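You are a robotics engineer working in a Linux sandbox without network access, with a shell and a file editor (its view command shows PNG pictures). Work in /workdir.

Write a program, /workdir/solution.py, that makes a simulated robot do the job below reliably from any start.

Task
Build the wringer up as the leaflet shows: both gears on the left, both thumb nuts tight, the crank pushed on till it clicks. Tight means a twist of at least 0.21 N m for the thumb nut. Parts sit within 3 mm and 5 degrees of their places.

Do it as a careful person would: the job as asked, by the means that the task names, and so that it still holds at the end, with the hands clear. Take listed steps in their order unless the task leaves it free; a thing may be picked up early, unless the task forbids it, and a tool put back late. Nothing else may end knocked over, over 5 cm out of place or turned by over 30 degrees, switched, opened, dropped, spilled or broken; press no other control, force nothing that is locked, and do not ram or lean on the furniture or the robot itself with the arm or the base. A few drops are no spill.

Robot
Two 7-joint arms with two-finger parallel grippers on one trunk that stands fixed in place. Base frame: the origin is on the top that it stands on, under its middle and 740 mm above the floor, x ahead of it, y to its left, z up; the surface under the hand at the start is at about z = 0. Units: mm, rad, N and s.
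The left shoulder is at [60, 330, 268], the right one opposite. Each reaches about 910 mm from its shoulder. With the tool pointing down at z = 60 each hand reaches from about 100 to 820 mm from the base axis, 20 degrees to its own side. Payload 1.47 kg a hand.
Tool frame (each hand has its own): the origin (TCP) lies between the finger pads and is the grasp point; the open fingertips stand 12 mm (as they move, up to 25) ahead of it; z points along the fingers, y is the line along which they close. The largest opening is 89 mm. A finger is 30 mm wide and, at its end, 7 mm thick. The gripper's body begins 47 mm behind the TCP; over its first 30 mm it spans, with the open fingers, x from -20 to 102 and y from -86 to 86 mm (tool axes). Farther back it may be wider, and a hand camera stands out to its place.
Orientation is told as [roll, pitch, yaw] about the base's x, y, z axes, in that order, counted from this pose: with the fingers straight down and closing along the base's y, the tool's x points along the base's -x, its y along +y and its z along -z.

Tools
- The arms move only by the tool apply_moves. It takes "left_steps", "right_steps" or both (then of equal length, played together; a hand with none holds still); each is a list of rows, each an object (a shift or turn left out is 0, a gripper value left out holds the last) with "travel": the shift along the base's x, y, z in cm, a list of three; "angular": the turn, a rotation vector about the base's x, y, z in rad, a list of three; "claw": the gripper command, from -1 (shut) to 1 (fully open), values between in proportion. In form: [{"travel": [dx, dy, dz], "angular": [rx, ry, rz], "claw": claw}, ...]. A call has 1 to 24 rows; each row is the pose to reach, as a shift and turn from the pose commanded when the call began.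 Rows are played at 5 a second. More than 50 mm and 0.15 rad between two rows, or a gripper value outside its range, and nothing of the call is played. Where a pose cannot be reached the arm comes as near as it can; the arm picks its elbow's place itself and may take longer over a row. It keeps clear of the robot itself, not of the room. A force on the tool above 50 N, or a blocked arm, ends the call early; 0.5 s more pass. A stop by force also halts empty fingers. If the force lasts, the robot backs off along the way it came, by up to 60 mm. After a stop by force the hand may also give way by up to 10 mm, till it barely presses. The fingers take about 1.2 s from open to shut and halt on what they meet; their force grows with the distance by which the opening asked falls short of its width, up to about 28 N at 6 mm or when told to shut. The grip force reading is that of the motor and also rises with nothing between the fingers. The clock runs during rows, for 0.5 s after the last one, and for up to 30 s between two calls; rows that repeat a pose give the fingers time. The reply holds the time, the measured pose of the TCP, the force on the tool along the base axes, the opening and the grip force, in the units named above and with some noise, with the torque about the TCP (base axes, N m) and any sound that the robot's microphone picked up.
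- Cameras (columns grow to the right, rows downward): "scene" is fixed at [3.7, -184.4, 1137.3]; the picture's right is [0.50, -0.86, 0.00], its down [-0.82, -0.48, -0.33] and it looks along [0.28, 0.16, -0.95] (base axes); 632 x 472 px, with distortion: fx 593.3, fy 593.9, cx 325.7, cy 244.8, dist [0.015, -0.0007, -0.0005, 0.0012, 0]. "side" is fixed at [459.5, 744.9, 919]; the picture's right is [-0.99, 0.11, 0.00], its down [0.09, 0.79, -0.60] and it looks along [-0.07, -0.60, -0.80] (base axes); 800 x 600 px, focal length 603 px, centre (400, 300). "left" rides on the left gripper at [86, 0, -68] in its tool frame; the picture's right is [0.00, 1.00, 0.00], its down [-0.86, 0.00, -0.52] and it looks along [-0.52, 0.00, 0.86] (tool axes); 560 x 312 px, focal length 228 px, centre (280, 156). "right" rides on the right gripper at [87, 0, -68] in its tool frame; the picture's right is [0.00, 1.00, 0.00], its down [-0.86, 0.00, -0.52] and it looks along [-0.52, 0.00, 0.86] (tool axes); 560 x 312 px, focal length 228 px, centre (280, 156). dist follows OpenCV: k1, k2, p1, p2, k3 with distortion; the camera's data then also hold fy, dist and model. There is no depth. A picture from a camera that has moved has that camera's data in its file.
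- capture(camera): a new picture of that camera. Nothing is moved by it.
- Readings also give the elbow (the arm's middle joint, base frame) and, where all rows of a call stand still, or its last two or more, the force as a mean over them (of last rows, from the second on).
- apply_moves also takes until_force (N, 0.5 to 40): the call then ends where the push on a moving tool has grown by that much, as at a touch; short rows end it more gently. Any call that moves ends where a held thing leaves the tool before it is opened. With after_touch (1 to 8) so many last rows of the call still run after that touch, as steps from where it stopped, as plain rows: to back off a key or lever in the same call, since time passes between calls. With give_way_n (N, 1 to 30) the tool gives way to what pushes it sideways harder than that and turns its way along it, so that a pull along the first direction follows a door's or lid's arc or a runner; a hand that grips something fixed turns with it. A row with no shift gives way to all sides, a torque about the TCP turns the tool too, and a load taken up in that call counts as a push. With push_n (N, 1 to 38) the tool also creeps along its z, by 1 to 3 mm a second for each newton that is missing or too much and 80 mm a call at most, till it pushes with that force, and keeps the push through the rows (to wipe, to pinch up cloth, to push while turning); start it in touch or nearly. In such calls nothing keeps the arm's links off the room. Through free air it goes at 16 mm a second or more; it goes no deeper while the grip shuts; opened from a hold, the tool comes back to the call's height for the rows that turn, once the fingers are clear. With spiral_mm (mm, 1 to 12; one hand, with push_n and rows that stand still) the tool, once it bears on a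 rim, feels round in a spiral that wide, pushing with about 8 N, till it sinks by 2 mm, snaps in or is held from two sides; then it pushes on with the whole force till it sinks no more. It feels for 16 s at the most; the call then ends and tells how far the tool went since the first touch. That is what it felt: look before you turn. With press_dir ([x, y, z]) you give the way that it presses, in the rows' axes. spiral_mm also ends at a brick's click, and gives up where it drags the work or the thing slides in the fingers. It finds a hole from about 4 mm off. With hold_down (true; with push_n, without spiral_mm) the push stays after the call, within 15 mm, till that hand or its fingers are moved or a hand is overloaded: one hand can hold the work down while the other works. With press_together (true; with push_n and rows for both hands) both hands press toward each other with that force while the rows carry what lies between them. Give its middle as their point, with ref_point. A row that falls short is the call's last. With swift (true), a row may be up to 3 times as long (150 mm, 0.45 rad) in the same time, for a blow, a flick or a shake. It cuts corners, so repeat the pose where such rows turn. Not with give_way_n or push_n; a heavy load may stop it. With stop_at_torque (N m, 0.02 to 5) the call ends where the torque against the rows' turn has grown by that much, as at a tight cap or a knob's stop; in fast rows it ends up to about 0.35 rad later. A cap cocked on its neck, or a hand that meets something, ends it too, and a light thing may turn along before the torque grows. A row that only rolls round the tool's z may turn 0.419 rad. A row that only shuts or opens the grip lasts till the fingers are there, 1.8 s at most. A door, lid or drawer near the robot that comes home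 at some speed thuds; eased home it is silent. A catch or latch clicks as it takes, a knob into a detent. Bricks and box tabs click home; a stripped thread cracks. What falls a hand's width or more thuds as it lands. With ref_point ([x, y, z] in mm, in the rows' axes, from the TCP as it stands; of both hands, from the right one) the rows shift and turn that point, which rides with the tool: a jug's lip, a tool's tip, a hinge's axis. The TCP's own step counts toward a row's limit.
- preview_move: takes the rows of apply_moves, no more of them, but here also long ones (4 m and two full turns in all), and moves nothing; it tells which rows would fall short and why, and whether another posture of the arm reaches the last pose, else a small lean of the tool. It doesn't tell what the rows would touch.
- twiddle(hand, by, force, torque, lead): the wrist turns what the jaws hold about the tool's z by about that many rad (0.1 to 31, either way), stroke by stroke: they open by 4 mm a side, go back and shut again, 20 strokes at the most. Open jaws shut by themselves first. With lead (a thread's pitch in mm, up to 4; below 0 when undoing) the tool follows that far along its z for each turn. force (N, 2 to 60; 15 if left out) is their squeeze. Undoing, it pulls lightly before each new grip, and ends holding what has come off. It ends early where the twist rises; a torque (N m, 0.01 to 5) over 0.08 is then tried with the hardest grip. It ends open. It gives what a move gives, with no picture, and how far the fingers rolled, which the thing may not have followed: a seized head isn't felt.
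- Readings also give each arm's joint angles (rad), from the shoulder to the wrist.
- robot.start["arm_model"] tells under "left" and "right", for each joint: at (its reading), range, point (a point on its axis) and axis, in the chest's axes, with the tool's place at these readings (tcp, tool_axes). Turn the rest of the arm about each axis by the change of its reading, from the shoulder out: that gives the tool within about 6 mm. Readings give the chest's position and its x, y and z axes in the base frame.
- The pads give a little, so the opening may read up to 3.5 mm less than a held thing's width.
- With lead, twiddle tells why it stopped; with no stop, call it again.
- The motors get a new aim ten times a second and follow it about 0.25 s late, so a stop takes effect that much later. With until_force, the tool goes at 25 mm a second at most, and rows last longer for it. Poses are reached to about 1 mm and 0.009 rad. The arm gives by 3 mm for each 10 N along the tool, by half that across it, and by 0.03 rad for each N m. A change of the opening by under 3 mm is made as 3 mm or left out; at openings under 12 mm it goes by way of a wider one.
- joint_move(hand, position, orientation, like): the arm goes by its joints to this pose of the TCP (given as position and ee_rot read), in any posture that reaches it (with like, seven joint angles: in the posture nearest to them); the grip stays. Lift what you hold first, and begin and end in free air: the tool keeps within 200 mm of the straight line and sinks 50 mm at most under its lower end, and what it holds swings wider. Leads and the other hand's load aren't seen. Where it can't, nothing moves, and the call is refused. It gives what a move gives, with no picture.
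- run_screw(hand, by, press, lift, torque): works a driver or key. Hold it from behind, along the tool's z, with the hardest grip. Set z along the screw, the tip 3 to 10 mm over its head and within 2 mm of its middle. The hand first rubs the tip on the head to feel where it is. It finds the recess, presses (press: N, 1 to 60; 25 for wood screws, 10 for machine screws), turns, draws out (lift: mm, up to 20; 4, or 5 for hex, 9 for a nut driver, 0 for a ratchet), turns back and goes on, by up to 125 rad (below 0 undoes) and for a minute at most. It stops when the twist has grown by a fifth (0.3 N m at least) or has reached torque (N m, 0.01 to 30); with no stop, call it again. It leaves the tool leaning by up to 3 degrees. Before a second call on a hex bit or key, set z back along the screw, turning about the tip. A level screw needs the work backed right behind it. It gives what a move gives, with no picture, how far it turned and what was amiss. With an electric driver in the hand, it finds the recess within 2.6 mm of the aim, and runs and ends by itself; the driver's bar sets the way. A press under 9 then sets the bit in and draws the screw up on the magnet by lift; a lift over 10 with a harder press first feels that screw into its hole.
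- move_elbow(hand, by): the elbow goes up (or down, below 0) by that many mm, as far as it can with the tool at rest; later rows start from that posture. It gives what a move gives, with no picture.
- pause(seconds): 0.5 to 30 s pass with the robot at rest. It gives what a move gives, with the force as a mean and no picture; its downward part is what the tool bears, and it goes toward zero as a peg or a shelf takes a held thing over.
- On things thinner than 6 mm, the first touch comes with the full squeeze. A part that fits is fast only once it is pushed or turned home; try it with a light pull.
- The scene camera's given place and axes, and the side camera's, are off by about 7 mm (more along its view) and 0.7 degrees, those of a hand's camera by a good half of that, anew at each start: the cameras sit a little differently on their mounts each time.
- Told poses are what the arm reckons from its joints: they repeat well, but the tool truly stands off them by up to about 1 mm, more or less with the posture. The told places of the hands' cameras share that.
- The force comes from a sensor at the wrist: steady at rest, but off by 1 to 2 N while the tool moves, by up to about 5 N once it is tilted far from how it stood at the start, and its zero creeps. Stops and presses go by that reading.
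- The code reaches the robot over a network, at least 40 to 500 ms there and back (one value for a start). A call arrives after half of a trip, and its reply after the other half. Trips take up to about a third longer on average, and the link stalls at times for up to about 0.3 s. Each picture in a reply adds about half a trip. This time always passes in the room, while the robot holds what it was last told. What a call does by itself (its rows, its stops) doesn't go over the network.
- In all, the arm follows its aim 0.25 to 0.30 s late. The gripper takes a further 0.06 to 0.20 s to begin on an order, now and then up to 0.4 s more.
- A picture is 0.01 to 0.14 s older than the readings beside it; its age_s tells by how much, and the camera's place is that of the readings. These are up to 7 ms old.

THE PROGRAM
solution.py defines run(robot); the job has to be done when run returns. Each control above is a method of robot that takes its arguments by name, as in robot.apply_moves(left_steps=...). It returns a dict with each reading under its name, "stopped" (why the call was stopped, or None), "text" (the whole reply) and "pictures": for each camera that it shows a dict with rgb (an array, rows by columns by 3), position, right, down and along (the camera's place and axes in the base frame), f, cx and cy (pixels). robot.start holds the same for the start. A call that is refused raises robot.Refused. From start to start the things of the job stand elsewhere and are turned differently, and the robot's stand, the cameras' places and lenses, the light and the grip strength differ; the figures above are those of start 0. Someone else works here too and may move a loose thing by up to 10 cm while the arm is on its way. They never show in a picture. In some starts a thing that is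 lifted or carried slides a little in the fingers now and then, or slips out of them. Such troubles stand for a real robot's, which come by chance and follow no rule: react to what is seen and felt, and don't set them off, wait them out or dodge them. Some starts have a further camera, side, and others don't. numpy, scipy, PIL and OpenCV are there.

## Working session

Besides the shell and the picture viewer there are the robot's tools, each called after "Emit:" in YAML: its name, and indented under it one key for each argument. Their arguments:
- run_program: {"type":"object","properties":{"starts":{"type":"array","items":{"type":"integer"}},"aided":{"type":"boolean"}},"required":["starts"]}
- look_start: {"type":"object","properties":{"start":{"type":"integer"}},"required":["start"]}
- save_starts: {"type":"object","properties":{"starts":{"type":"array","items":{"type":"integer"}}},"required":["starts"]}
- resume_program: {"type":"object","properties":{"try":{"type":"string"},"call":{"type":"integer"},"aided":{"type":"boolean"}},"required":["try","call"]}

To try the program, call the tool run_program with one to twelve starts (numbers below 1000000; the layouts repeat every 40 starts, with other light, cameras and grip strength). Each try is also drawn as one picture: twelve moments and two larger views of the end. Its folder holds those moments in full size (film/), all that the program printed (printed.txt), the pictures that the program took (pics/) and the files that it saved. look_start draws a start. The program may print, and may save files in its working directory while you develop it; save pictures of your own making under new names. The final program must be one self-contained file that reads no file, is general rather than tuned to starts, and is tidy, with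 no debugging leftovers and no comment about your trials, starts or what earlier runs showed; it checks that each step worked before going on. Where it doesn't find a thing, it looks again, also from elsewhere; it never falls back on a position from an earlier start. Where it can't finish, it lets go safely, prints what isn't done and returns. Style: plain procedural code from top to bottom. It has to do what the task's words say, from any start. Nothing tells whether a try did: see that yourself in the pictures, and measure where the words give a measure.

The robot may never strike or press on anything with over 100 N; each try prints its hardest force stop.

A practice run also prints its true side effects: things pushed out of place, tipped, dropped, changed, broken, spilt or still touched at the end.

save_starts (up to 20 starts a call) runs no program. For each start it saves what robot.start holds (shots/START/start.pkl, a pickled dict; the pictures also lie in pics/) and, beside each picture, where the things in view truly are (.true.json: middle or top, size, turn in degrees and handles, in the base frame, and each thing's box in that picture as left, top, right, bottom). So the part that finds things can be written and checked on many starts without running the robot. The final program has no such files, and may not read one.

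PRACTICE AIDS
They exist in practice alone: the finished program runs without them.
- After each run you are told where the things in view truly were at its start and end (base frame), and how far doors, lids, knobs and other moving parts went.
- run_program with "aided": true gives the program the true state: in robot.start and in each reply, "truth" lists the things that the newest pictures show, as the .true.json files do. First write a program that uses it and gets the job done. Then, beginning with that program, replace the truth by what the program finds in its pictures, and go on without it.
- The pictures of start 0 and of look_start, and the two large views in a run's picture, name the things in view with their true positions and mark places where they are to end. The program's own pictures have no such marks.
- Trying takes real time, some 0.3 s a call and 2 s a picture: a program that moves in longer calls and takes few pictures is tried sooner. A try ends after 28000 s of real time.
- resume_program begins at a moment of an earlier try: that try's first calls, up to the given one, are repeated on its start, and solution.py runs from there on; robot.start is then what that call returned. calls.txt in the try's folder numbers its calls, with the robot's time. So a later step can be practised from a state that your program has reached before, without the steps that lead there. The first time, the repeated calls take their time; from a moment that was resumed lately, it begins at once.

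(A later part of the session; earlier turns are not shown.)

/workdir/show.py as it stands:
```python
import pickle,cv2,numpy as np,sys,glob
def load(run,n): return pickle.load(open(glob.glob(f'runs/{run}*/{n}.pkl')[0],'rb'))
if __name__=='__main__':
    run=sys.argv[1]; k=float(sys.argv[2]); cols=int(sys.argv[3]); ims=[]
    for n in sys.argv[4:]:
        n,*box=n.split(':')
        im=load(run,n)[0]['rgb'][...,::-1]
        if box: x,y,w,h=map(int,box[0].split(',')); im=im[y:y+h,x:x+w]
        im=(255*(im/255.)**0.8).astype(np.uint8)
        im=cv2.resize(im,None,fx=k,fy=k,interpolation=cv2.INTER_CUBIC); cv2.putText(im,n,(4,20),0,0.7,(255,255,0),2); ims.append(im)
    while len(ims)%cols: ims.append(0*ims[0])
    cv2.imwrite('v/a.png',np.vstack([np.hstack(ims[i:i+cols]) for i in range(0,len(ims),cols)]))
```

```bash
cd /workdir && ls -la . src runs && cat xlib.py && cat meas.py
```

```text
.:
total 120
drwxr-xr-x  8 agent agent 4096 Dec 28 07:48 .
drwxr-xr-x 22 root  root  4096 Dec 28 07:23 ..
-rw-r--r--  1 agent agent 1837 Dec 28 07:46 armfit.py
-rw-r--r--  1 agent agent 1978 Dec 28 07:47 carve.py
-rw-r--r--  1 agent agent 1233 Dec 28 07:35 frameP.pkl
-rw-r--r--  1 agent agent 1441 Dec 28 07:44 grid.py
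-rw-r--r--  1 agent agent  837 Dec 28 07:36 kin0.py
-rw-r--r--  1 agent agent 1780 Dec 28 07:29 maps.py
-rw-r--r--  1 agent agent 6721 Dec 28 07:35 meas.py
-rw-r--r--  1 agent agent 1349 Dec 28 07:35 mframe.py
-rw-r--r--  1 agent agent 2860 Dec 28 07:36 mparts.py
drwxr-xr-x  2 agent agent 4096 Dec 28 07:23 pics
drwxr-xr-x  7 agent agent 4096 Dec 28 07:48 runs
drwxr-xr-x 42 agent agent 4096 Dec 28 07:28 shots
-rw-r--r--  1 agent agent  716 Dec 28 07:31 show.py
-rw-r--r--  1 agent agent 5798 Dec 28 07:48 solution.py
drwxr-xr-x  2 agent agent 4096 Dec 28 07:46 src
drwxr-xr-x  3 agent agent 4096 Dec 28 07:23 start0
-rw-r--r--  1 agent agent  863 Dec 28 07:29 stats.py
-rw-r--r--  1 agent agent 1732 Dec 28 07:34 tri.py
drwxr-xr-x  2 agent agent 4096 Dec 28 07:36 v
-rw-r--r--  1 agent agent  390 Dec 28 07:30 x1.py
-rw-r--r--  1 agent agent 1661 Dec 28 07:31 x2.py
-rw-r--r--  1 agent agent 1158 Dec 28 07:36 x3.py
-rw-r--r--  1 agent agent 2714 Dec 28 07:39 x4.py
-rw-r--r--  1 agent agent 1171 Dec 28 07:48 x5.py
-rw-r--r--  1 agent agent 4627 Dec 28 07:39 xlib.py

runs:
total 28
drwxr-xr-x 7 agent agent 4096 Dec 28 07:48 .
drwxr-xr-x 8 agent agent 4096 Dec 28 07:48 ..
drwxr-xr-x 4 agent agent 4096 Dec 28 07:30 003_start0
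drwxr-xr-x 4 agent agent 4096 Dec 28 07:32 004_start0
drwxr-xr-x 4 agent agent 4096 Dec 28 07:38 005_start27
drwxr-xr-x 4 agent agent 4096 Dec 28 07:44 006_start0
drwxr-xr-x 4 agent agent 4096 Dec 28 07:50 007_start9

src:
total 8
drwxr-xr-x 2 agent agent 4096 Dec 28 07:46 .
drwxr-xr-x 8 agent agent 4096 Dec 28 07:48 ..
import numpy as np, pickle, cv2
from scipy.spatial.transform import Rotation as Rot
R0=np.diag([-1.,1,-1])
def rpy(r): return Rot.from_euler('xyz',r).as_matrix()@R0
class S: pass
def init(robot):
    S.robot=robot; S.last=robot.start; S.n=0
    S.cmd={h:(np.array(robot.start[h+'_position']),rpy(robot.start[h+'_ee_rot'])) for h in('left','right')}
def pose(h): return np.array(S.last[h+'_position']),rpy(S.last[h+'_ee_rot'])
def goto(h,p,R,claw=None,hold=1,step=45,**kw):
    p=np.array(p,float)
    while True:
        p0,Ra=S.cmd[h]
        rv=Rot.from_matrix(R@Ra.T).as_rotvec()
        n=max(1,int(np.ceil(max(np.linalg.norm(p-p0)/step,np.linalg.norm(rv)/0.14))))
        m=min(n,22)
        rows=[dict(travel=((p-p0)*i/n/10).tolist(),angular=(rv*i/n).tolist()) for i in range(1,m+1)]
        rows+= [dict(rows[-1]) for _ in range(hold)] if m==n else []
        if claw is not None:
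            for r in rows: r['claw']=claw
        S.last=S.robot.apply_moves(**{h+'_steps':rows},**kw)
        S.cmd[h]=(p0+(p-p0)*m/n,Rot.from_rotvec(rv*m/n).as_matrix()@Ra)
        if S.last['stopped']:
            print('STOP',S.last['stopped']); S.cmd[h]=pose(h); return S.last
        if m==n: break
    q,Q=pose(h)
    if np.linalg.norm(q-p)>2: print('short',p,q); print(S.last['text'])
    return S.last
CAMP=np.array([86.5,0,-68]); CA=np.array([-0.5167,0,0.8562]); CD=np.array([-0.8562,0,-0.5167])
def campose(target,dist,az,el):
    # camera looks at target from dist, heading az (deg, 0=+x), el deg below horizontal
    a,e=np.radians([az,el])
    along=np.array([np.cos(a)*np.cos(e),np.sin(a)*np.cos(e),-np.sin(e)])
    right=np.array([-np.sin(a),np.cos(a),0]); down=np.cross(along,right)
    R=np.stack([right,down,along],1)@np.stack([[0,1,0],CD,CA],0)
    U,_,V=np.linalg.svd(R); R=U@V
    return np.array(target)-dist*along-R@CAMP,R
def snap(h,name):
    r=S.robot.capture(camera=h); c=r['pictures'][h]
    pickle.dump((c,{k:v for k,v in r.items() if k!='pictures'}),open(f'{name}.pkl','wb'))
    return c
import time
LO=np.array([-3.054,-2.024,-3.054,-.052,-3.054,-1.658,-3.054]); HI=np.array([3.054,2.059,3.054,3.159,3.054,3.106,3.054])
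def fk(h,q):
    m=S.robot.start['arm_model'][h]; R=np.eye(3); t=np.zeros(3); P=[];A=[]
    for a,p,q0,qi in zip(m['axis'],m['point'],m['at'],q):
        a=np.array(a)/np.linalg.norm(a); P.append(R@p+t+[0,0,268]); A.append(R@a); r=Rot.from_rotvec(a*(qi-q0)).as_matrix(); t=t+R@(p-r@p); R=R@r
    return R@m['tcp']+t+[0,0,268],R@np.array(m['tool_axes']).T,np.array(P),np.array(A)
def ik(h,p,R,q,q3=0.):
    q=np.array(q,float)
    for i in range(200):
        t,Q,P,A=fk(h,q); e=np.r_[(p-t)/300,Rot.from_matrix(R@Q.T).as_rotvec(),q3-q[2]]
        J=np.vstack([np.cross(A,t-P).T/300,A.T,np.eye(7)[2]])
        d=np.linalg.solve(J.T@J+1e-4*np.eye(7),J.T@e); q=np.clip(q+d*min(1,.3/np.abs(d).max()),LO,HI)
        if np.abs(e).max()<1e-4: break
    return q,np.abs(e).max()
def yaw(d): return Rot.from_euler('z',d,degrees=True).as_matrix()@R0
def jm(h,p,R,like):
    t0=S.last['time']
    try: S.last=S.robot.joint_move(hand=h,position=list(map(float,p)),orientation=Rot.from_matrix(R@R0.T).as_euler('xyz').tolist(),like=list(map(float,like)))
    except S.robot.Refused as ex: print('REFUSED',ex); return
    S.cmd[h]=(np.array(p,float),R)
    print('jm',np.round(like,2),'->',np.round(S.last[h+'_joint angles'],2),(pose(h)[0]-p).round(1),round(S.last['time']-t0,1),S.last['stopped'],S.last['text'].split('time:')[0][:300])
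def tip(w): return 12-42.04+np.sqrt(55**2-(35.465-(89-w)/2)**2)
def cl(w): return float(np.clip(w/44.5-1,-1,1))
def best(h,p,R,q3s=(0,.4,-.4,.8,-.8)):
    y0=330 if h=='left' else -330; sg=-1 if h=='left' else 1; out=[]
    for q3 in q3s:
        for q7 in(-2,0,2):
            w=np.array(p)-247*R[:,2]
            q,e=ik(h,np.array(p),R,[sg*np.arctan2(w[1]-y0,w[0]-60),-.3,q3,2,0,1.3,q7],q3)
            if e<1e-3 and (q>LO+.08).all() and (q<HI-.08).all(): out.append((abs(q[4])+abs(q3),q))
        if out: return min(out,key=lambda x:x[0])[1]
    print('noik',p)
def jgo(h,p,R):
    q=best(h,p,R)
    if q is not None:
        try: S.last=S.robot.joint_move(hand=h,position=list(map(float,p)),orientation=Rot.from_matrix(R@R0.T).as_euler('xyz').tolist(),like=list(map(float,q))); S.cmd[h]=(np.array(p,float),R)
        except S.robot.Refused as ex: print('REFUSED',p,ex); return
        if S.last['stopped']: print(S.last['stopped']); S.cmd[h]=pose(h)
def grip(h,w): goto(h,*S.cmd[h],claw=cl(w),hold=2)
def snap(h,name):
    c=S.robot.capture(camera=h)['pictures'][h]
    pickle.dump((c,{k:v for k,v in S.last.items() if k!='pictures'}),open(f'{name}.pkl','wb'))
# measuring tool: parametric models fitted to edges
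import numpy as np, cv2, itertools
from scipy.spatial.transform import Rotation as Rot
from scipy.ndimage import map_coordinates
from show import load
np.set_printoptions(suppress=True,precision=2,linewidth=200)
R0=np.diag([-1.,1,-1])
def box(x0,x1,y0,y1,z0,z1): return (-1,np.array([x0+x1,y0+y1,z0+z1])/2,np.abs([x1-x0,y1-y0,z1-z0])/2)
def rod(ax,a,b,r,lo,hi):
    c=np.insert([float(a),b],ax,(lo+hi)/2); h=np.insert([float(r),r],ax,abs(hi-lo)/2); return (ax,c,h)
def inside(M,P):
    o=np.zeros(len(P),bool)
    for ax,c,h in M:
        u=(P-c)/h
        o|=(np.abs(u).max(1)<1) if ax<0 else (np.abs(u[:,ax])<1)&((u**2).sum(1)-u[:,ax]**2<1)
    return o
def hidden(M,eye,P,sh=0.2):
    D=eye-P; o=np.zeros(len(P),bool)
    for ax,c,h in M:
        h=h-sh; u=(P-c)/h; d=D/h+1e-12
        a,b=(-1-u)/d,(1-u)/d; lo,hi=np.minimum(a,b),np.maximum(a,b)
        lo,hi=lo.max(1),hi.min(1)
        if ax>=0:
            k=[i for i in range(3) if i!=ax]; A=(d[:,k]**2).sum(1);B=(d[:,k]*u[:,k]).sum(1);C=(u[:,k]**2).sum(1)-1
            q=B*B-A*C; s=np.sqrt(np.maximum(q,0)); lo=np.maximum(lo,(-B-s)/A); hi=np.where(q>0,np.minimum(hi,(-B+s)/A),-1)
        o|=(np.maximum(lo,0)<np.minimum(hi,1))
    return o
def samples(M,eye,step=2):
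    I,U,T=[],[],[]; E=np.eye(3)
    for i,(ax,c,h) in enumerate(M):
        def add(u,t,n1,n2):
            P=c+u*h
            q=[inside(M,P+.3*(a*n1+b*n2)) for a,b in((1,1),(1,-1),(-1,-1),(-1,1))]
            s=sum(x.astype(int) for x in q); k=(s==1)|(s==3)
            I.extend([i]*k.sum()); U.append(u[k]); T.append(np.broadcast_to(t,u.shape)[k])
        for a in range(3):
            b,e=(a+1)%3,(a+2)%3
            n=max(1,int(2*h[a]/step)); s=(np.arange(n)+.5)/n*2-1
            if ax<0:
                for sb,se in itertools.product((1,-1),(1,-1)): add(s[:,None]*E[a]+sb*E[b]+se*E[e],E[a],E[b],E[e])
            elif ax==a:
                m=max(12,int(6.28*h[b]/step)); w=np.arange(m)[:,None]*2*np.pi/m; r=np.cos(w)*E[b]+np.sin(w)*E[e]
                for sa in(1,-1): add(r+sa*E[a],np.cross(E[a],r),r,E[a])
                v=eye-c; dist=np.hypot(v[b],v[e])
                if dist>h[b]*1.05:
                    for sg in(1,-1):
                        w=np.arctan2(v[e],v[b])+sg*np.arccos(h[b]/dist); r=np.cos(w)*E[b]+np.sin(w)*E[e]; u=s[:,None]*E[a]+r
                        k=~inside(M,c+u*h+.2*r); I.extend([i]*k.sum()); U.append(u[k]); T.append(np.broadcast_to(E[a],u.shape)[k])
    I,U,T=np.array(I),np.vstack(U),np.vstack(T)
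    k=~hidden(M,eye,pts(M,I,U)); return I[k],U[k],T[k]
def pts(M,I,U): return np.array([m[1] for m in M])[I]+U*np.array([m[2] for m in M])[I]
def campose(c,m):
    A=np.stack([c['right'],c['down'],c['along']],1); u,_,v=np.linalg.svd(A); A=u@v
    return c['position']+A@m[:3], A@Rot.from_rotvec(m[3:6]/100).as_matrix()
def proj(c,m,P):
    o,A=campose(c,m); q=(P-o)@A; return q[:,:2]/q[:,2:]*c['f']*(1+m[6]/100)+[c['cx']-.5,c['cy']-.5]
FING=None
def fingermask(c):
    m=np.zeros((312,560),np.uint8)
    for s in(1,-1):
        p=np.array([[172,200],[190,200],[200,245],[175,315],[70,315],[100,280]]); p[:,0]=280+s*(p[:,0]-280); cv2.fillPoly(m,[p],1)
    return m>0
def search(img,uv,n,r):
    s=np.arange(-r-1,r+1.01,.5); q=uv[:,None]+s[None,:,None]*n[:,None]
    pr=np.stack([map_coordinates(img[...,k],[q[...,1],q[...,0]],order=1,mode='nearest') for k in range(3)],-1)
    g=np.linalg.norm(pr[:,2:]-pr[:,:-2],axis=2); s=s[1:-1]
    pk=(g[:,1:-1]>=g[:,2:])&(g[:,1:-1]>=g[:,:-2])
    sc=pk*np.minimum(g[:,1:-1],40)*np.exp(-.5*(s[1:-1]/r*1.3)**2); j=sc.argmax(1)+1; i=np.arange(len(j))
    a,b,c=g[i,j-1],g[i,j],g[i,j+1]
    return s[j]+.25*(a-c)/np.minimum(a-2*b+c,-1e-6), np.clip((sc.max(1)-4)/15,0,1)
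def fit(build,P,free,views,radii=(8,6,4,3,2,2,1.5,1.5),step=2,prior={}):
    # build(P)-> list of (model, position, rotation); views: list of (picture, mount prefix)
    P=dict(P); P0=dict(P)
    def mount(P,k): return np.array([P.get(k+str(i),0.) for i in range(7)])
    for k in free: P.setdefault(k,0.); P0.setdefault(k,0.)
    for r in radii:
        obs=[]; objs=build(P)
        for c,mk in views:
            img=cv2.GaussianBlur(c['rgb'].astype(np.float32),(0,0),.6); m=mount(P,mk); eye=campose(c,m)[0]; fm=fingermask(c)
            for oi,(M,p,R) in enumerate(objs):
                I,U,T=samples(M,R.T@(eye-p),step); W=pts(M,I,U)@R.T+p
                uv=proj(c,m,W); t=proj(c,m,W+.1*T@R.T)-uv; L=np.linalg.norm(t,axis=1); n=t[:,::-1]*[1,-1]/L[:,None]
                k=(uv>3).all(1)&(uv<[556,308]).all(1)&((W-eye)@c['along']>20)
                k[k]&=~fm[uv[k,1].astype(int),uv[k,0].astype(int)]
                for oj,(M2,p2,R2) in enumerate(objs):
                    if oj!=oi: k&=~hidden(M2,R2.T@(eye-p2),(W-p2)@R2)
                if not k.any(): continue
                d,w=search(img,uv[k],n[k],r)
                obs.append((c,mk,oi,I[k],U[k],n[k],uv[k]+d[:,None]*n[k],w*np.minimum(1,L[k]*10*step/2)))
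        def res(P):
            objs=build(P)
            return np.concatenate([((proj(c,mount(P,mk),pts(objs[oi][0],I,U)@objs[oi][2].T+objs[oi][1])-q)*n).sum(1) for c,mk,oi,I,U,n,q,w in obs])
        w0=np.concatenate([o[-1] for o in obs])
        e=res(P); J=np.stack([(res({**P,k:P[k]+.01})-e)/.01 for k in free],1); dx=np.zeros(len(free))
        pr=np.array([1/prior.get(k,3.)**2 for k in free]); off=np.array([P[k]-P0[k] for k in free])
        for it in range(6):
            w=w0/(1+((e+J@dx)/(r/4))**2); H=J.T@(J*w[:,None])+np.diag(pr)
            if len(free): dx=-np.linalg.solve(H,J.T@(w*e)+pr*off)
        for k,d in zip(free,dx): P[k]+=d
    e=e+J@dx; print('n',len(e),'med',np.median(np.abs(e[w0>.3])).round(3))
    print(' '.join(f'{k}={P[k]:.2f}({s:.2f})' for k,s in zip(free,np.sqrt(np.diag(np.linalg.inv(H))))))
    return P
def draw(build,P,views,k=2.,cols=2,crop=None,out='v/a.png',step=1.):
    ims=[]; objs=build(P)
    for c,mk in views:
        m=np.array([P.get(mk+str(i),0.) for i in range(7)]); eye=campose(c,m)[0]
        im=cv2.resize((255*(c['rgb'][...,::-1]/255.)**.8).astype(np.uint8),None,fx=k,fy=k,interpolation=cv2.INTER_CUBIC); al=[]
        for M,p,R in objs:
            I,U,T=samples(M,R.T@(eye-p),step); uv=(proj(c,m,pts(M,I,U)@R.T+p)+.5)*k-.5; al.append(uv)
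            for u,v in uv.round().astype(int):
                if 0<=u<im.shape[1] and 0<=v<im.shape[0]: im[v,u]=(255,0,255)
        if crop:
            u,v=np.median(np.vstack(al),0); im=cv2.getRectSubPix(im,crop,(round(u)+.5,round(v)+.5))
        ims.append(im)
    while len(ims)%cols: ims.append(0*ims[0])
    cv2.imwrite(out,np.vstack([np.hstack(ims[i:i+cols]) for i in range(0,len(ims),cols)]))
def Rz(deg): return Rot.from_euler('z',deg,degrees=True).as_matrix()
```

```bash
cd /workdir && cat mframe.py mparts.py maps.py show.py armfit.py carve.py kin0.py x5.py
```

```text
from meas import *
def frame(P):
    g=type('g',(),P); M=[box(-g.bx,g.bx,-g.by,g.by,0,g.bz)]
    for s in(1,-1):
        M+=[box(-g.p1,g.p1,s*g.y0,s*g.y1,g.bz-1,g.wz), box(-g.ex,g.ex,s*g.e0,s*g.e1,g.bz-1,g.ez), box(s*g.r0,s*g.r1,-g.ry,g.ry,g.bz-1,g.rz)]
        for t in(1,-1):
            M+=[box(t*g.p0,t*g.p1,s*g.y0,s*g.y1,g.wz-1,g.pz),box(t*(g.p1-1),t*g.ax,s*g.y0,s*g.y1,g.a0,g.a1),rod(2,t*g.px,s*g.py,g.pr,g.a1-1,g.ph),rod(2,t*g.sx,s*g.py,g.sr if t>0 else g.nr,g.pz-1,g.sh if t>0 else g.nh),rod(2,t*g.cx,s*g.cy,g.cr,g.bz-1,g.bz+1)]
    return M
def build(P): return [(frame(P),np.array([P['X'],P['Y'],P['Z']]),Rz(P['A']))]
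P=dict(X=341.5,Y=50,Z=0,A=0,bx=60,by=122,bz=10,p0=13,p1=26,y0=103,y1=117,wz=68,ex=22,e0=92,e1=95,ez=16,r0=44,r1=47,ry=58,rz=16,pz=162,ax=75,a0=72,a1=83,px=57,py=110,pr=3,ph=98,sx=20,sr=4,nr=4,sh=183,nh=171,cx=50,cy=111,cr=4)
V=[(load('004',n)[0],'L') for n in 'f0 f1 f2 f3 f4 f5 f6 f7 r0 r2 r3'.split()]+[(load('004',n)[0],'R') for n in 'f8 f9'.split()]
if __name__=='__main__':
    cam=[k+str(i) for k in 'LR' for i in range(6)]
    P=fit(build,P,['X','Y','A']+cam,V,radii=(8,6,4,3),prior={k+str(i):.4 for k in 'LR' for i in (3,4,5)})
    P=fit(build,P,[k for k in P if k!='Z'],V,radii=(4,4,3,3,2,2,1.5,1.5))
    import pickle; pickle.dump(P,open('frameP.pkl','wb'))
    draw(build,P,[V[i] for i in (1,5,11,12)],k=1.75)
from meas import *
import pickle,sys
CAM={k:v for k,v in pickle.load(open('frameP.pkl','rb')).items() if k[0] in 'LR' and k[1:].isdigit()}
def VV(l='',r=''): return [(load('004',n)[0],'L') for n in l.split()]+[(load('004',n)[0],'R') for n in r.split()]
def G(P): return type('g',(),P)
def at(P,s=''): return np.array([P['X'+s],P['Y'+s],P.get('Z'+s,0.)]),Rz(P['A'+s])
def fork(P):
    g=G(P); M=[box(-g.w,g.w,-g.o,g.o,0,g.f)]
    for t in(1,-1):
        M+=[box(-g.w,g.w,t*g.i,t*g.o,g.f-1,g.h)]+[box(s*g.g,s*g.w,t*(g.o-1),t*g.l,0,g.h) for s in(1,-1)]
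    return M
def block(P):
    g=G(P); return [box(-g.w,g.w,-g.o,g.o,0,g.h),rod(2,0,0,g.r,g.h-1,g.ph)]+[box(s*g.g,s*g.w,-g.l,g.l,0,g.h) for s in(1,-1)]
def tube(P): g=G(P); return [rod(2,0,0,g.r,0,g.h),rod(2,0,0,g.ri,g.h-1,g.h+.35)]
def roller(P,k): g=G(P); return [rod(1,0,0,g.r,-g.l,g.l),rod(1,0,0,g.rs,-P['e'+k],g.g0+1),rod(1,0,0,g.rg,g.g0,g.g1)]
def crank(P): g=G(P); return [rod(1,0,0,g.r,0,-g.hl),box(0,g.L,-g.a0,-g.a1,-g.w,g.w),rod(1,g.L,0,g.r2,-g.b0,-g.b1),rod(1,g.L,0,g.r3,-g.b1-25,-g.e)]
def board(P): g=G(P); return [box(-g.w,g.w,-g.l,g.l,0,8)]+[rod(2,0,s*g.hy,g.r,7,8.35) for s in(1,-1)]
def bar(P): g=G(P); return [box(-g.w,g.w,-g.l,g.l,0,10)]+[rod(2,t*g.hx,s*g.hy,g.r,9,10.35) for s in(1,-1) for t in(1,-1)]
out=[]
def go(name,build,P,V,pose,fixed=(),show=(0,1),k=3,step=1):
    print(name); P={**P,**CAM}
    P=fit(build,P,pose,V,radii=(8,6,4,3),step=step)
    P=fit(build,P,[q for q in P if q not in CAM and q not in fixed],V,radii=(3,3,2,2,1.5,1.5),step=step)
    draw(build,P,[V[i] for i in show],k=k,crop=(470,400),out='v/t.png',step=.7); out.append(cv2.imread('v/t.png'))
go('fork',lambda P:[(fork(P),*at(P))],dict(X=186,Y=-142,A=-163,w=11.5,o=12,i=6.5,g=8,l=18,h=50,f=14),VV('f0 f1 f2 f3','k0 k1 f8 f9'),['X','Y','A'],show=(4,5),k=4)
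go('block',lambda P:[(block(P),*at(P))],dict(X=412,Y=-394,A=91,w=11.5,o=12,g=8,l=18,h=12,r=4,ph=22),VV('','p0 p1 p2'),['X','Y','A'],k=4)
go('spring',lambda P:[(tube(P),*at(P))],dict(X=221,Y=-44,A=0,r=8.5,h=18,ri=5),VV('f0 f1 f2 f3 f5','k1 f8 f9'),['X','Y'],['A'],show=(4,5),k=6)
go('roller',lambda P:[(roller(P,'a'),*at(P)),(roller(P,'b'),*at(P,'2'))],dict(X=249,Y=372,Z=30,A=0,X2=323,Y2=372,Z2=30,A2=0,r=17,l=92,rs=5,ea=145,eb=125,g0=121,g1=131,rg=18),VV('r0 r1 r2 r3 f0 f1 f4 f5 b0'),['X','Y','X2','Y2'],show=(0,1),k=1.5)
go('crank',lambda P:[(crank(P),*at(P))],dict(X=561,Y=431,Z=12,A=-10,r=12,hl=22,L=70,a0=5,a1=18,w=6,r2=10,b0=3,b1=20,r3=10,e=66),VV('c0 c1 b0 f4'),['X','Y','A'],k=2.5)
go('board',lambda P:[(board(P),*at(P))],dict(X=416,Y=381,Z=12,A=-1,w=21,l=122,hy=110,r=4),VV('b0 r1 f0 f4 f5'),['X','Y','A'],k=1.5)
go('bar',lambda P:[(bar(P),*at(P))],dict(X=530,Y=-285,Z=12,A=0,w=28,l=122,hx=20,hy=110,r=5),VV('','t0 t1 f8'),['X','Y','A'],k=1.5)
out.append(out[0]*0)
cv2.imwrite('v/a.png',np.vstack([np.hstack(out[i:i+2]) for i in range(0,8,2)]))
import json,glob,pickle,numpy as np,cv2
def proj(c,P):
    d=P-np.array(c['position']); x=d@np.array(c['right']); y=d@np.array(c['down']); z=d@np.array(c['along'])
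    x=x/z;y=y/z
    if 'dist' in c:
        k1,k2,p1,p2,k3=c['dist']; r2=x*x+y*y; k=1+k1*r2+k2*r2**2+k3*r2**3
        x,y=x*k+2*p1*x*y+p2*(r2+2*x*x), y*k+p1*(r2+2*y*y)+2*p2*x*y
    return np.stack([c['f']*x+c['cx'],c.get('fy',c['f'])*y+c['cy']],-1)
def truth(s):
    th={}
    for f in glob.glob(f'shots/{s}/pics/*.true.json'):
        for t in json.load(open(f))['things']:
            th[(t['name'],tuple(t['centre']))]=t
    return list(th.values())
if __name__=='__main__':
    out=[]
    for s in range(40):
        st=pickle.load(open(f'shots/{s}/start.pkl','rb'))
        c=st['pictures']['side']
        r=3
        X,Y=np.meshgrid(np.arange(800,-100,-r),np.arange(600,-900,-r),indexing='ij')
        uv=proj(c,np.stack([X,Y,0*X+5],-1).astype(float)).astype(np.float32)
        im=cv2.remap(c['rgb'][...,::-1].copy(),uv[...,0],uv[...,1],cv2.INTER_LINEAR)
        px=lambda x,y:(int((600-y)/r),int((800-x)/r))
        for t in truth(s):
            a=np.radians(t['yaw']); sx,sy=t['size'][:2]
            if 'roller' in t['name']: sx,sy=36,t['size'][2]
            if 'crank' in t['name']: sx,sy=92,70
            R=np.array([[np.cos(a),-np.sin(a)],[np.sin(a),np.cos(a)]])
            pts=[px(*(R@[i*sx/2,j*sy/2]+t['centre'][:2])) for i,j in((1,1),(1,-1),(-1,-1),(-1,1))]
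            cv2.polylines(im,[np.array(pts)],True,(255,0,255),1)
        for y in (330,-330): cv2.circle(im,px(60,y),21,(0,255,255),1)
        cv2.putText(im,str(s),(5,25),0,0.9,(255,255,255),2)
        out.append(im)
    for k in (0,20):
        cv2.imwrite(f'v/map{k}.png',np.vstack([np.hstack(out[k+r*4:k+r*4+4]) for r in range(5)]))
import pickle,cv2,numpy as np,sys,glob
def load(run,n): return pickle.load(open(glob.glob(f'runs/{run}*/{n}.pkl')[0],'rb'))
if __name__=='__main__':
    run=sys.argv[1]; k=float(sys.argv[2]); cols=int(sys.argv[3]); ims=[]
    for n in sys.argv[4:]:
        n,*box=n.split(':')
        im=load(run,n)[0]['rgb'][...,::-1]
        if box: x,y,w,h=map(int,box[0].split(',')); im=im[y:y+h,x:x+w]
        im=(255*(im/255.)**0.8).astype(np.uint8)
        im=cv2.resize(im,None,fx=k,fy=k,interpolation=cv2.INTER_CUBIC); cv2.putText(im,n,(4,20),0,0.7,(255,255,0),2); ims.append(im)
    while len(ims)%cols: ims.append(0*ims[0])
    cv2.imwrite('v/a.png',np.vstack([np.hstack(ims[i:i+cols]) for i in range(0,len(ims),cols)]))
import pickle,numpy as np,cv2
from scipy.spatial.transform import Rotation as Rot
from maps import proj
def G(am,q):
    T=np.eye(4); out=[T]; Z=np.eye(4)
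    for a,p,q0,qi in zip(am['axis'],am['point'],am['at'],q):
        def E(t):
            r=Rot.from_rotvec(np.array(a)/np.linalg.norm(a)*t).as_matrix(); M=np.eye(4); M[:3,:3]=r; M[:3,3]=p-r@p; return M
        T=T@E(qi-q0); Z=Z@E(-q0); out.append(T@np.linalg.inv(Z))
    return out
# link, x, y, z (from shoulder, zero posture), r
SP=[(0,0,0,-240,50),(0,0,0,-190,48),(0,0,0,-140,48),(1,0,0,-85,52),(1,0,10,-20,62),(1,0,40,0,58),(2,0,95,0,58),(2,0,85,60,55),(2,0,45,115,58),(2,0,0,160,50),
(3,0,0,215,50),(3,40,0,275,55),(3,52,-35,293,50),(4,52,-85,293,48),(4,45,-75,345,40),(4,10,-50,400,40),(4,-25,-10,450,45),(5,-25,0,510,45),(5,-25,30,565,45),(5,-25,65,625,48),(6,-25,0,635,48),(6,-100,0,625,52),(6,-101,0,680,45),(7,-101,0,725,42)]
if __name__=='__main__':
  ims=[]
  for s,cam in((3,'scene'),(10,'scene'),(1,'scene'),(4,'scene'),(0,'side'),(2,'scene')):
    st=pickle.load(open(f'shots/{s}/start.pkl','rb')); c=st['pictures'][cam]; im=(c['rgb'][...,::-1]*.8).astype(np.uint8).copy()
    for h,y in(('left',330),('right',-330)):
        g=G(st['arm_model'][h],st[h+'_joint angles'])
        for l,x,yy,z,r in SP:
            p=(g[l]@[60+x,y+yy,z,1])[:3]+[0,0,268]; d=(p-c['position'])@c['along']
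            if d>50: cv2.circle(im,tuple(proj(c,p).astype(int).tolist()),int(r*c['f']/d),[(0,0,255),(0,255,0),(255,0,0),(255,0,255)][l%4],1)
    for x,z,r in((0,0,55),(0,100,55),(-90,200,25),(-90,400,25),(-90,600,25)):
        p=np.array([x,0,z]); d=(p-c['position'])@c['along']; cv2.circle(im,tuple(proj(c,p).astype(int).tolist()),int(r*c['f']/d),(0,255,255),1)
    ims.append(cv2.resize(im,(632,472)))
  cv2.imwrite('v/a.png',np.vstack([np.hstack(ims[:3]),np.hstack(ims[3:])]))
from armfit import *
X,Y,Z=np.meshgrid(np.arange(-170,130,8),np.arange(-160,161,8),np.arange(-120,800,8),indexing='ij')
P=np.stack([X,Y,Z],-1).reshape(-1,3).astype(float)
zr={1:(-120,70),2:(-70,220),3:(160,360),4:(230,500),5:(420,700),6:(570,760)}
sel={l:(P[:,2]>=a)&(P[:,2]<=b) for l,(a,b) in zr.items()}
yes={l:np.zeros(sel[l].sum()) for l in zr}; n={l:np.zeros(sel[l].sum()) for l in zr}
for s in range(40):
    st=pickle.load(open(f'shots/{s}/start.pkl','rb'))
    for cam in('scene','side'):
        c=st['pictures'][cam]; im=cv2.GaussianBlur(c['rgb'],(0,0),1).astype(float); v=im.mean(2); sat=(im.max(2)-im.min(2))/(im.max(2)+1)
        white=np.percentile(v,97); m=(v>.62*white)&(sat<.3); m=cv2.morphologyEx(m.astype(np.uint8),cv2.MORPH_CLOSE,np.ones((7,7)))
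        for h,sg in(('left',-1),('right',1)):
            g=G(st['arm_model'][h],st[h+'_joint angles'])
            for l in zr:
                W=(P[sel[l]]+[60,-330*sg,0])@g[l][:3,:3].T+g[l][:3,3]+[0,0,268]
                uv=proj(c,W).round().astype(int); ok=(uv>=0).all(1)&(uv<m.shape[::-1]).all(1)&((W-c['position'])@c['along']>100)
                n[l]+=ok; yes[l][ok]+=m[uv[ok,1],uv[ok,0]]
F={}
rows=[]
for ax in(1,0):
    im=np.zeros((len(np.unique(Z)),len(np.unique(Y if ax==0 else X)),3),np.uint8)
    for l in zr:
        f=np.zeros(len(P)); f[sel[l]]=yes[l]/(n[l]+1); F[l]=f
        v=(f>.85*np.percentile(f[sel[l]],99.5)).reshape(X.shape).any(ax).T
        im[...,l%3]|=(v*220).astype(np.uint8)
    im=cv2.resize(im,None,fx=8,fy=8,interpolation=cv2.INTER_NEAREST); o=-174 if ax==1 else -164
    for a in range(-150,151,50): cv2.line(im,(a-o,0),(a-o,1000),(128,128,128) if a else (255,255,255),1)
    for z in range(-100,800,50): cv2.line(im,(0,z+124),(400,z+124),(128,128,128),1); cv2.putText(im,str(z),(0,z+124),0,.4,(255,255,255))
    rows.append(im)
cv2.imwrite('v/a.png',np.hstack(rows))
from tri import tri
def cam(s): return pickle.load(open(f'shots/{s}/start.pkl','rb'))['pictures']['scene']
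import pickle,numpy as np,glob
from scipy.spatial.transform import Rotation as Rot
np.set_printoptions(suppress=True,precision=1,linewidth=200)
am=pickle.load(open('shots/0/start.pkl','rb'))['arm_model']
def fk(h,q):
    m=am[h]; R=np.eye(3); t=np.zeros(3); P=[]
    for a,p,q0,qi in zip(m['axis'],m['point'],m['at'],q):
        P.append(R@p+t+[0,0,268]); r=Rot.from_rotvec(np.array(a)/np.linalg.norm(a)*(qi-q0)).as_matrix(); t=t+R@(p-r@p); R=R@r
    return R@m['tcp']+t+[0,0,268],R@np.array(m['tool_axes']).T,P
for n in 'f0 r0 c0 r3 k0 p2 t0 f9'.split():
    r=pickle.load(open(f'runs/004_start0/{n}.pkl','rb'))[1]
    for h in('left','right'):
        p,R,P=fk(h,r[h+'_joint angles']); print(n,h,p-r[h+'_position'],P[3]-r[h+'_elbow'],end=' | ')
    print()
for h in('left','right'):
    p,R,P=fk(h,np.zeros(7)); print(p,R,np.array(P))
def run(robot):
    init(robot); rng=np.random.default_rng(1); data=[]
    def rec():
        data.append(({k:v for k,v in S.last.items() if k!='pictures'},{c:robot.capture(camera=c)['pictures'][c] for c in('scene','side')}))
    park={'left':([60,750,450],yaw(180)),'right':([60,-750,450],yaw(0))}
    for h in park: jgo(h,[300,450 if h=='left' else -450,450],yaw(90)); jgo(h,*park[h])
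    rec()
    for h in park:
        y0=330 if h=='left' else -330; n=0
        jgo(h,[300,y0*1.3,450],yaw(90))
        for t in range(200):
            p=np.array([rng.uniform(250,520),rng.uniform(-250,250)+y0*.5,rng.uniform(370,480)])
            R=Rot.from_rotvec(rng.normal(size=3)*[.45,.45,0]).as_matrix()@yaw(rng.uniform(0,360))
            q=best(h,p,R,(rng.uniform(-1,1),))
            if q is None: continue
            try: S.last=robot.joint_move(hand=h,position=p.tolist(),orientation=Rot.from_matrix(R@R0.T).as_euler('xyz').tolist(),like=q.tolist())
            except robot.Refused: continue
            rec(); n+=1
            if n>=(22 if h=='right' else 12): break
        jgo(h,[300,y0*1.3,450],yaw(90)); jgo(h,*park[h])
    pickle.dump(data,open('carve.pkl','wb'))
```

View /workdir/start0/pics/000_side.png

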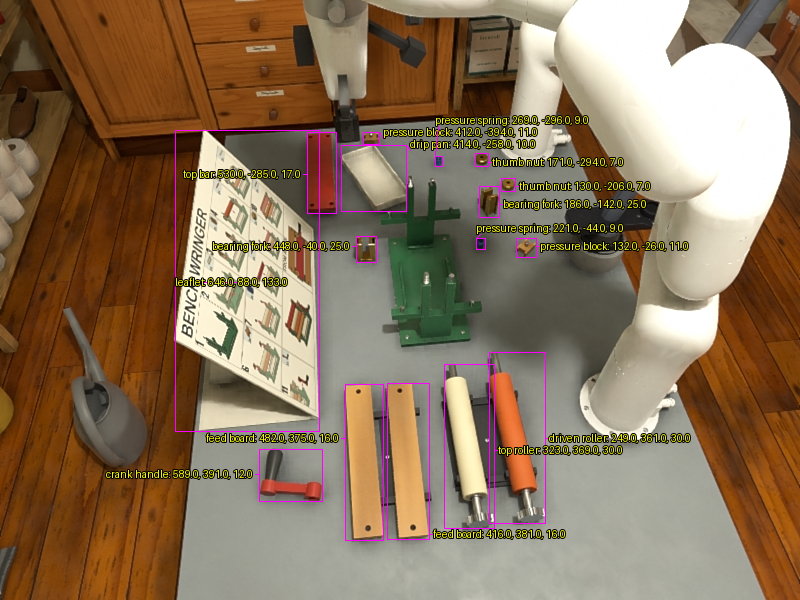

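```bash
cd /workdir && ls runs/003_start0 runs/004_start0 runs/006_start0 runs/003_start0/pics && python3 show.py 004 1.5 2 f0 f5 k0 p0 r0 c0 && cat shots/0/pics/000_side.true.json | head -c 3000
```

```text
runs/003_start0:
calls.txt
film
film.png
leaf0.pkl
leaf1.pkl
leaf2.pkl
leaf3.pkl
leaf4.pkl
leaf5.pkl
pics
printed.txt
solution.py

runs/003_start0/pics:
000_left.json
000_left.png
000_right.json
000_right.png
000_scene.json
000_scene.png
000_side.json
000_side.png
003_left.json
003_left.png
006_left.json
006_left.png
008_left.json
008_left.png
010_left.json
010_left.png
013_left.json
013_left.png
015_left.json
015_left.png
017_scene.json
017_scene.png

runs/004_start0:
b0.pkl
c0.pkl
c1.pkl
calls.txt
d0.pkl
f0.pkl
f1.pkl
f2.pkl
f3.pkl
f4.pkl
f5.pkl
f6.pkl
f7.pkl
f8.pkl
f9.pkl
film
film.png
k0.pkl
k1.pkl
k2.pkl
p0.pkl
p1.pkl
p2.pkl
pics
printed.txt
r0.pkl
r1.pkl
r2.pkl
r3.pkl
s0.pkl
s1.pkl
solution.py
t0.pkl
t1.pkl

runs/006_start0:
block0.pkl
block1.pkl
block_own.pkl
calls.txt
crank0.pkl
crank1.pkl
crank2.pkl
crank_own.pkl
film
film.png
fork0.pkl
fork1.pkl
fork_own.pkl
g0_0.pkl
g0_42.pkl
g0_89.pkl
g90_0.pkl
g90_42.pkl
g90_89.pkl
gear0.pkl
gear1.pkl
nut0.pkl
nut1.pkl
nut_own.pkl
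own0.pkl
own42.pkl
own89.pkl
pics
printed.txt
roller_own.pkl
shaft0.pkl
shaft1.pkl
shaft2.pkl
shaft3.pkl
solution.py
spring0.pkl
spring1.pkl
spring_own.pkl
{"time_s": 0.0, "things": [{"name": "drip pan", "centre": [414.0, -258.0, 10.0], "size": [180.0, 84.0, 20.0], "yaw": -69.0, "tilt": 0, "foot_top_z": [0.0, 20.0], "box": [341, 145, 406, 211]}, {"name": "bearing fork", "centre": [448.0, -40.0, 25.0], "size": [23.0, 36.0, 50.0], "yaw": 86.0, "tilt": 0, "foot_top_z": [0.0, 50.0], "box": [356, 236, 376, 262]}, {"name": "bearing fork", "centre": [186.0, -142.0, 25.0], "size": [23.0, 36.0, 50.0], "yaw": -163.0, "tilt": 0, "foot_top_z": [0.0, 50.0], "box": [479, 186, 499, 217]}, {"name": "driven roller", "centre": [249.0, 361.0, 30.0], "size": [36.0, 36.0, 277.0], "yaw": -180.0, "tilt": 90, "foot_top_z": [11.0, 49.0], "box": [489, 352, 545, 523]}, {"name": "top roller", "centre": [323.0, 369.0, 30.0], "size": [36.0, 36.0, 260.0], "yaw": -180.0, "tilt": 90, "foot_top_z": [11.0, 49.0], "box": [444, 364, 494, 528]}, {"name": "pressure block", "centre": [132.0, -26.0, 11.0], "size": [23.0, 36.0, 22.0], "yaw": -48.0, "tilt": 0, "foot_top_z": [0.0, 22.0], "box": [516, 238, 536, 257]}, {"name": "pressure block", "centre": [412.0, -394.0, 11.0], "size": [23.0, 36.0, 22.0], "yaw": 91.0, "tilt": 0, "foot_top_z": [0.0, 22.0], "box": [363, 132, 379, 144]}, {"name": "pressure spring", "centre": [221.0, -44.0, 9.0], "size": [17.0, 17.0, 18.0], "yaw": 98.0, "tilt": 0, "foot_top_z": [0.0, 18.0], "box": [476, 238, 485, 249]}, {"name": "pressure spring", "centre": [269.0, -296.0, 9.0], "size": [17.0, 17.0, 18.0], "yaw": 94.0, "tilt": 0, "foot_top_z": [0.0, 18.0], "box": [435, 156, 442, 166]}, {"name": "top bar", "centre": [530.0, -285.0, 17.0], "size": [244.0, 56.0, 10.0], "yaw": -90.0, "tilt":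 0, "foot_top_z": [12.0, 22.0], "box": [307, 132, 336, 213]}, {"name": "feed board", "centre": [416.0, 381.0, 16.0], "size": [244.0, 42.0, 8.0], "yaw": -91.0, "tilt": 0, "foot_top_z": [12.0, 20.0], "box": [387, 383, 429, 539]}, {"name": "feed board", "centre": [482.0, 375.0, 16.0], "size": [244.0, 42.0, 8.0], "yaw": -90.0, "tilt": 0, "foot_top_z": [12.0, 20.0], "box": [345, 384, 383, 540]}, {"name": "thumb nut", "centre": [130.0, -206.0, 7.0], "size": [28.0, 27.0, 13.0], "yaw": -62.0, "tilt": 0, "foot_top_z": [0.0, 13.0], "box": [501, 178, 515, 191]}, {"name": "thumb nut", "centre": [171.0, -294.0, 7.0], "size": [28.0, 27.0, 13.0], "yaw": 136.0, "tilt": 0, "foot_top_z": [0.0, 13.0], "box": [475, 153, 488, 166]}, {"name": "crank handle", "centre": [589.0, 391.0, 12.0], "size": [92.0, 24.0, 70.0], "yaw": -10.0, "tilt": 90, "foot_top_z": [0.0, 24.0], "box": [259, 449, 322, 501]}, {"name": "leaflet", "centre": [646.0, 88.0, 133.0], "size": [420.0, 193.0, 265.0], "yaw": -90.0, "tilt": 0, "foot_top_z": [0.0, 265.0], "box": [175, 130, 319, 431]}]}
```

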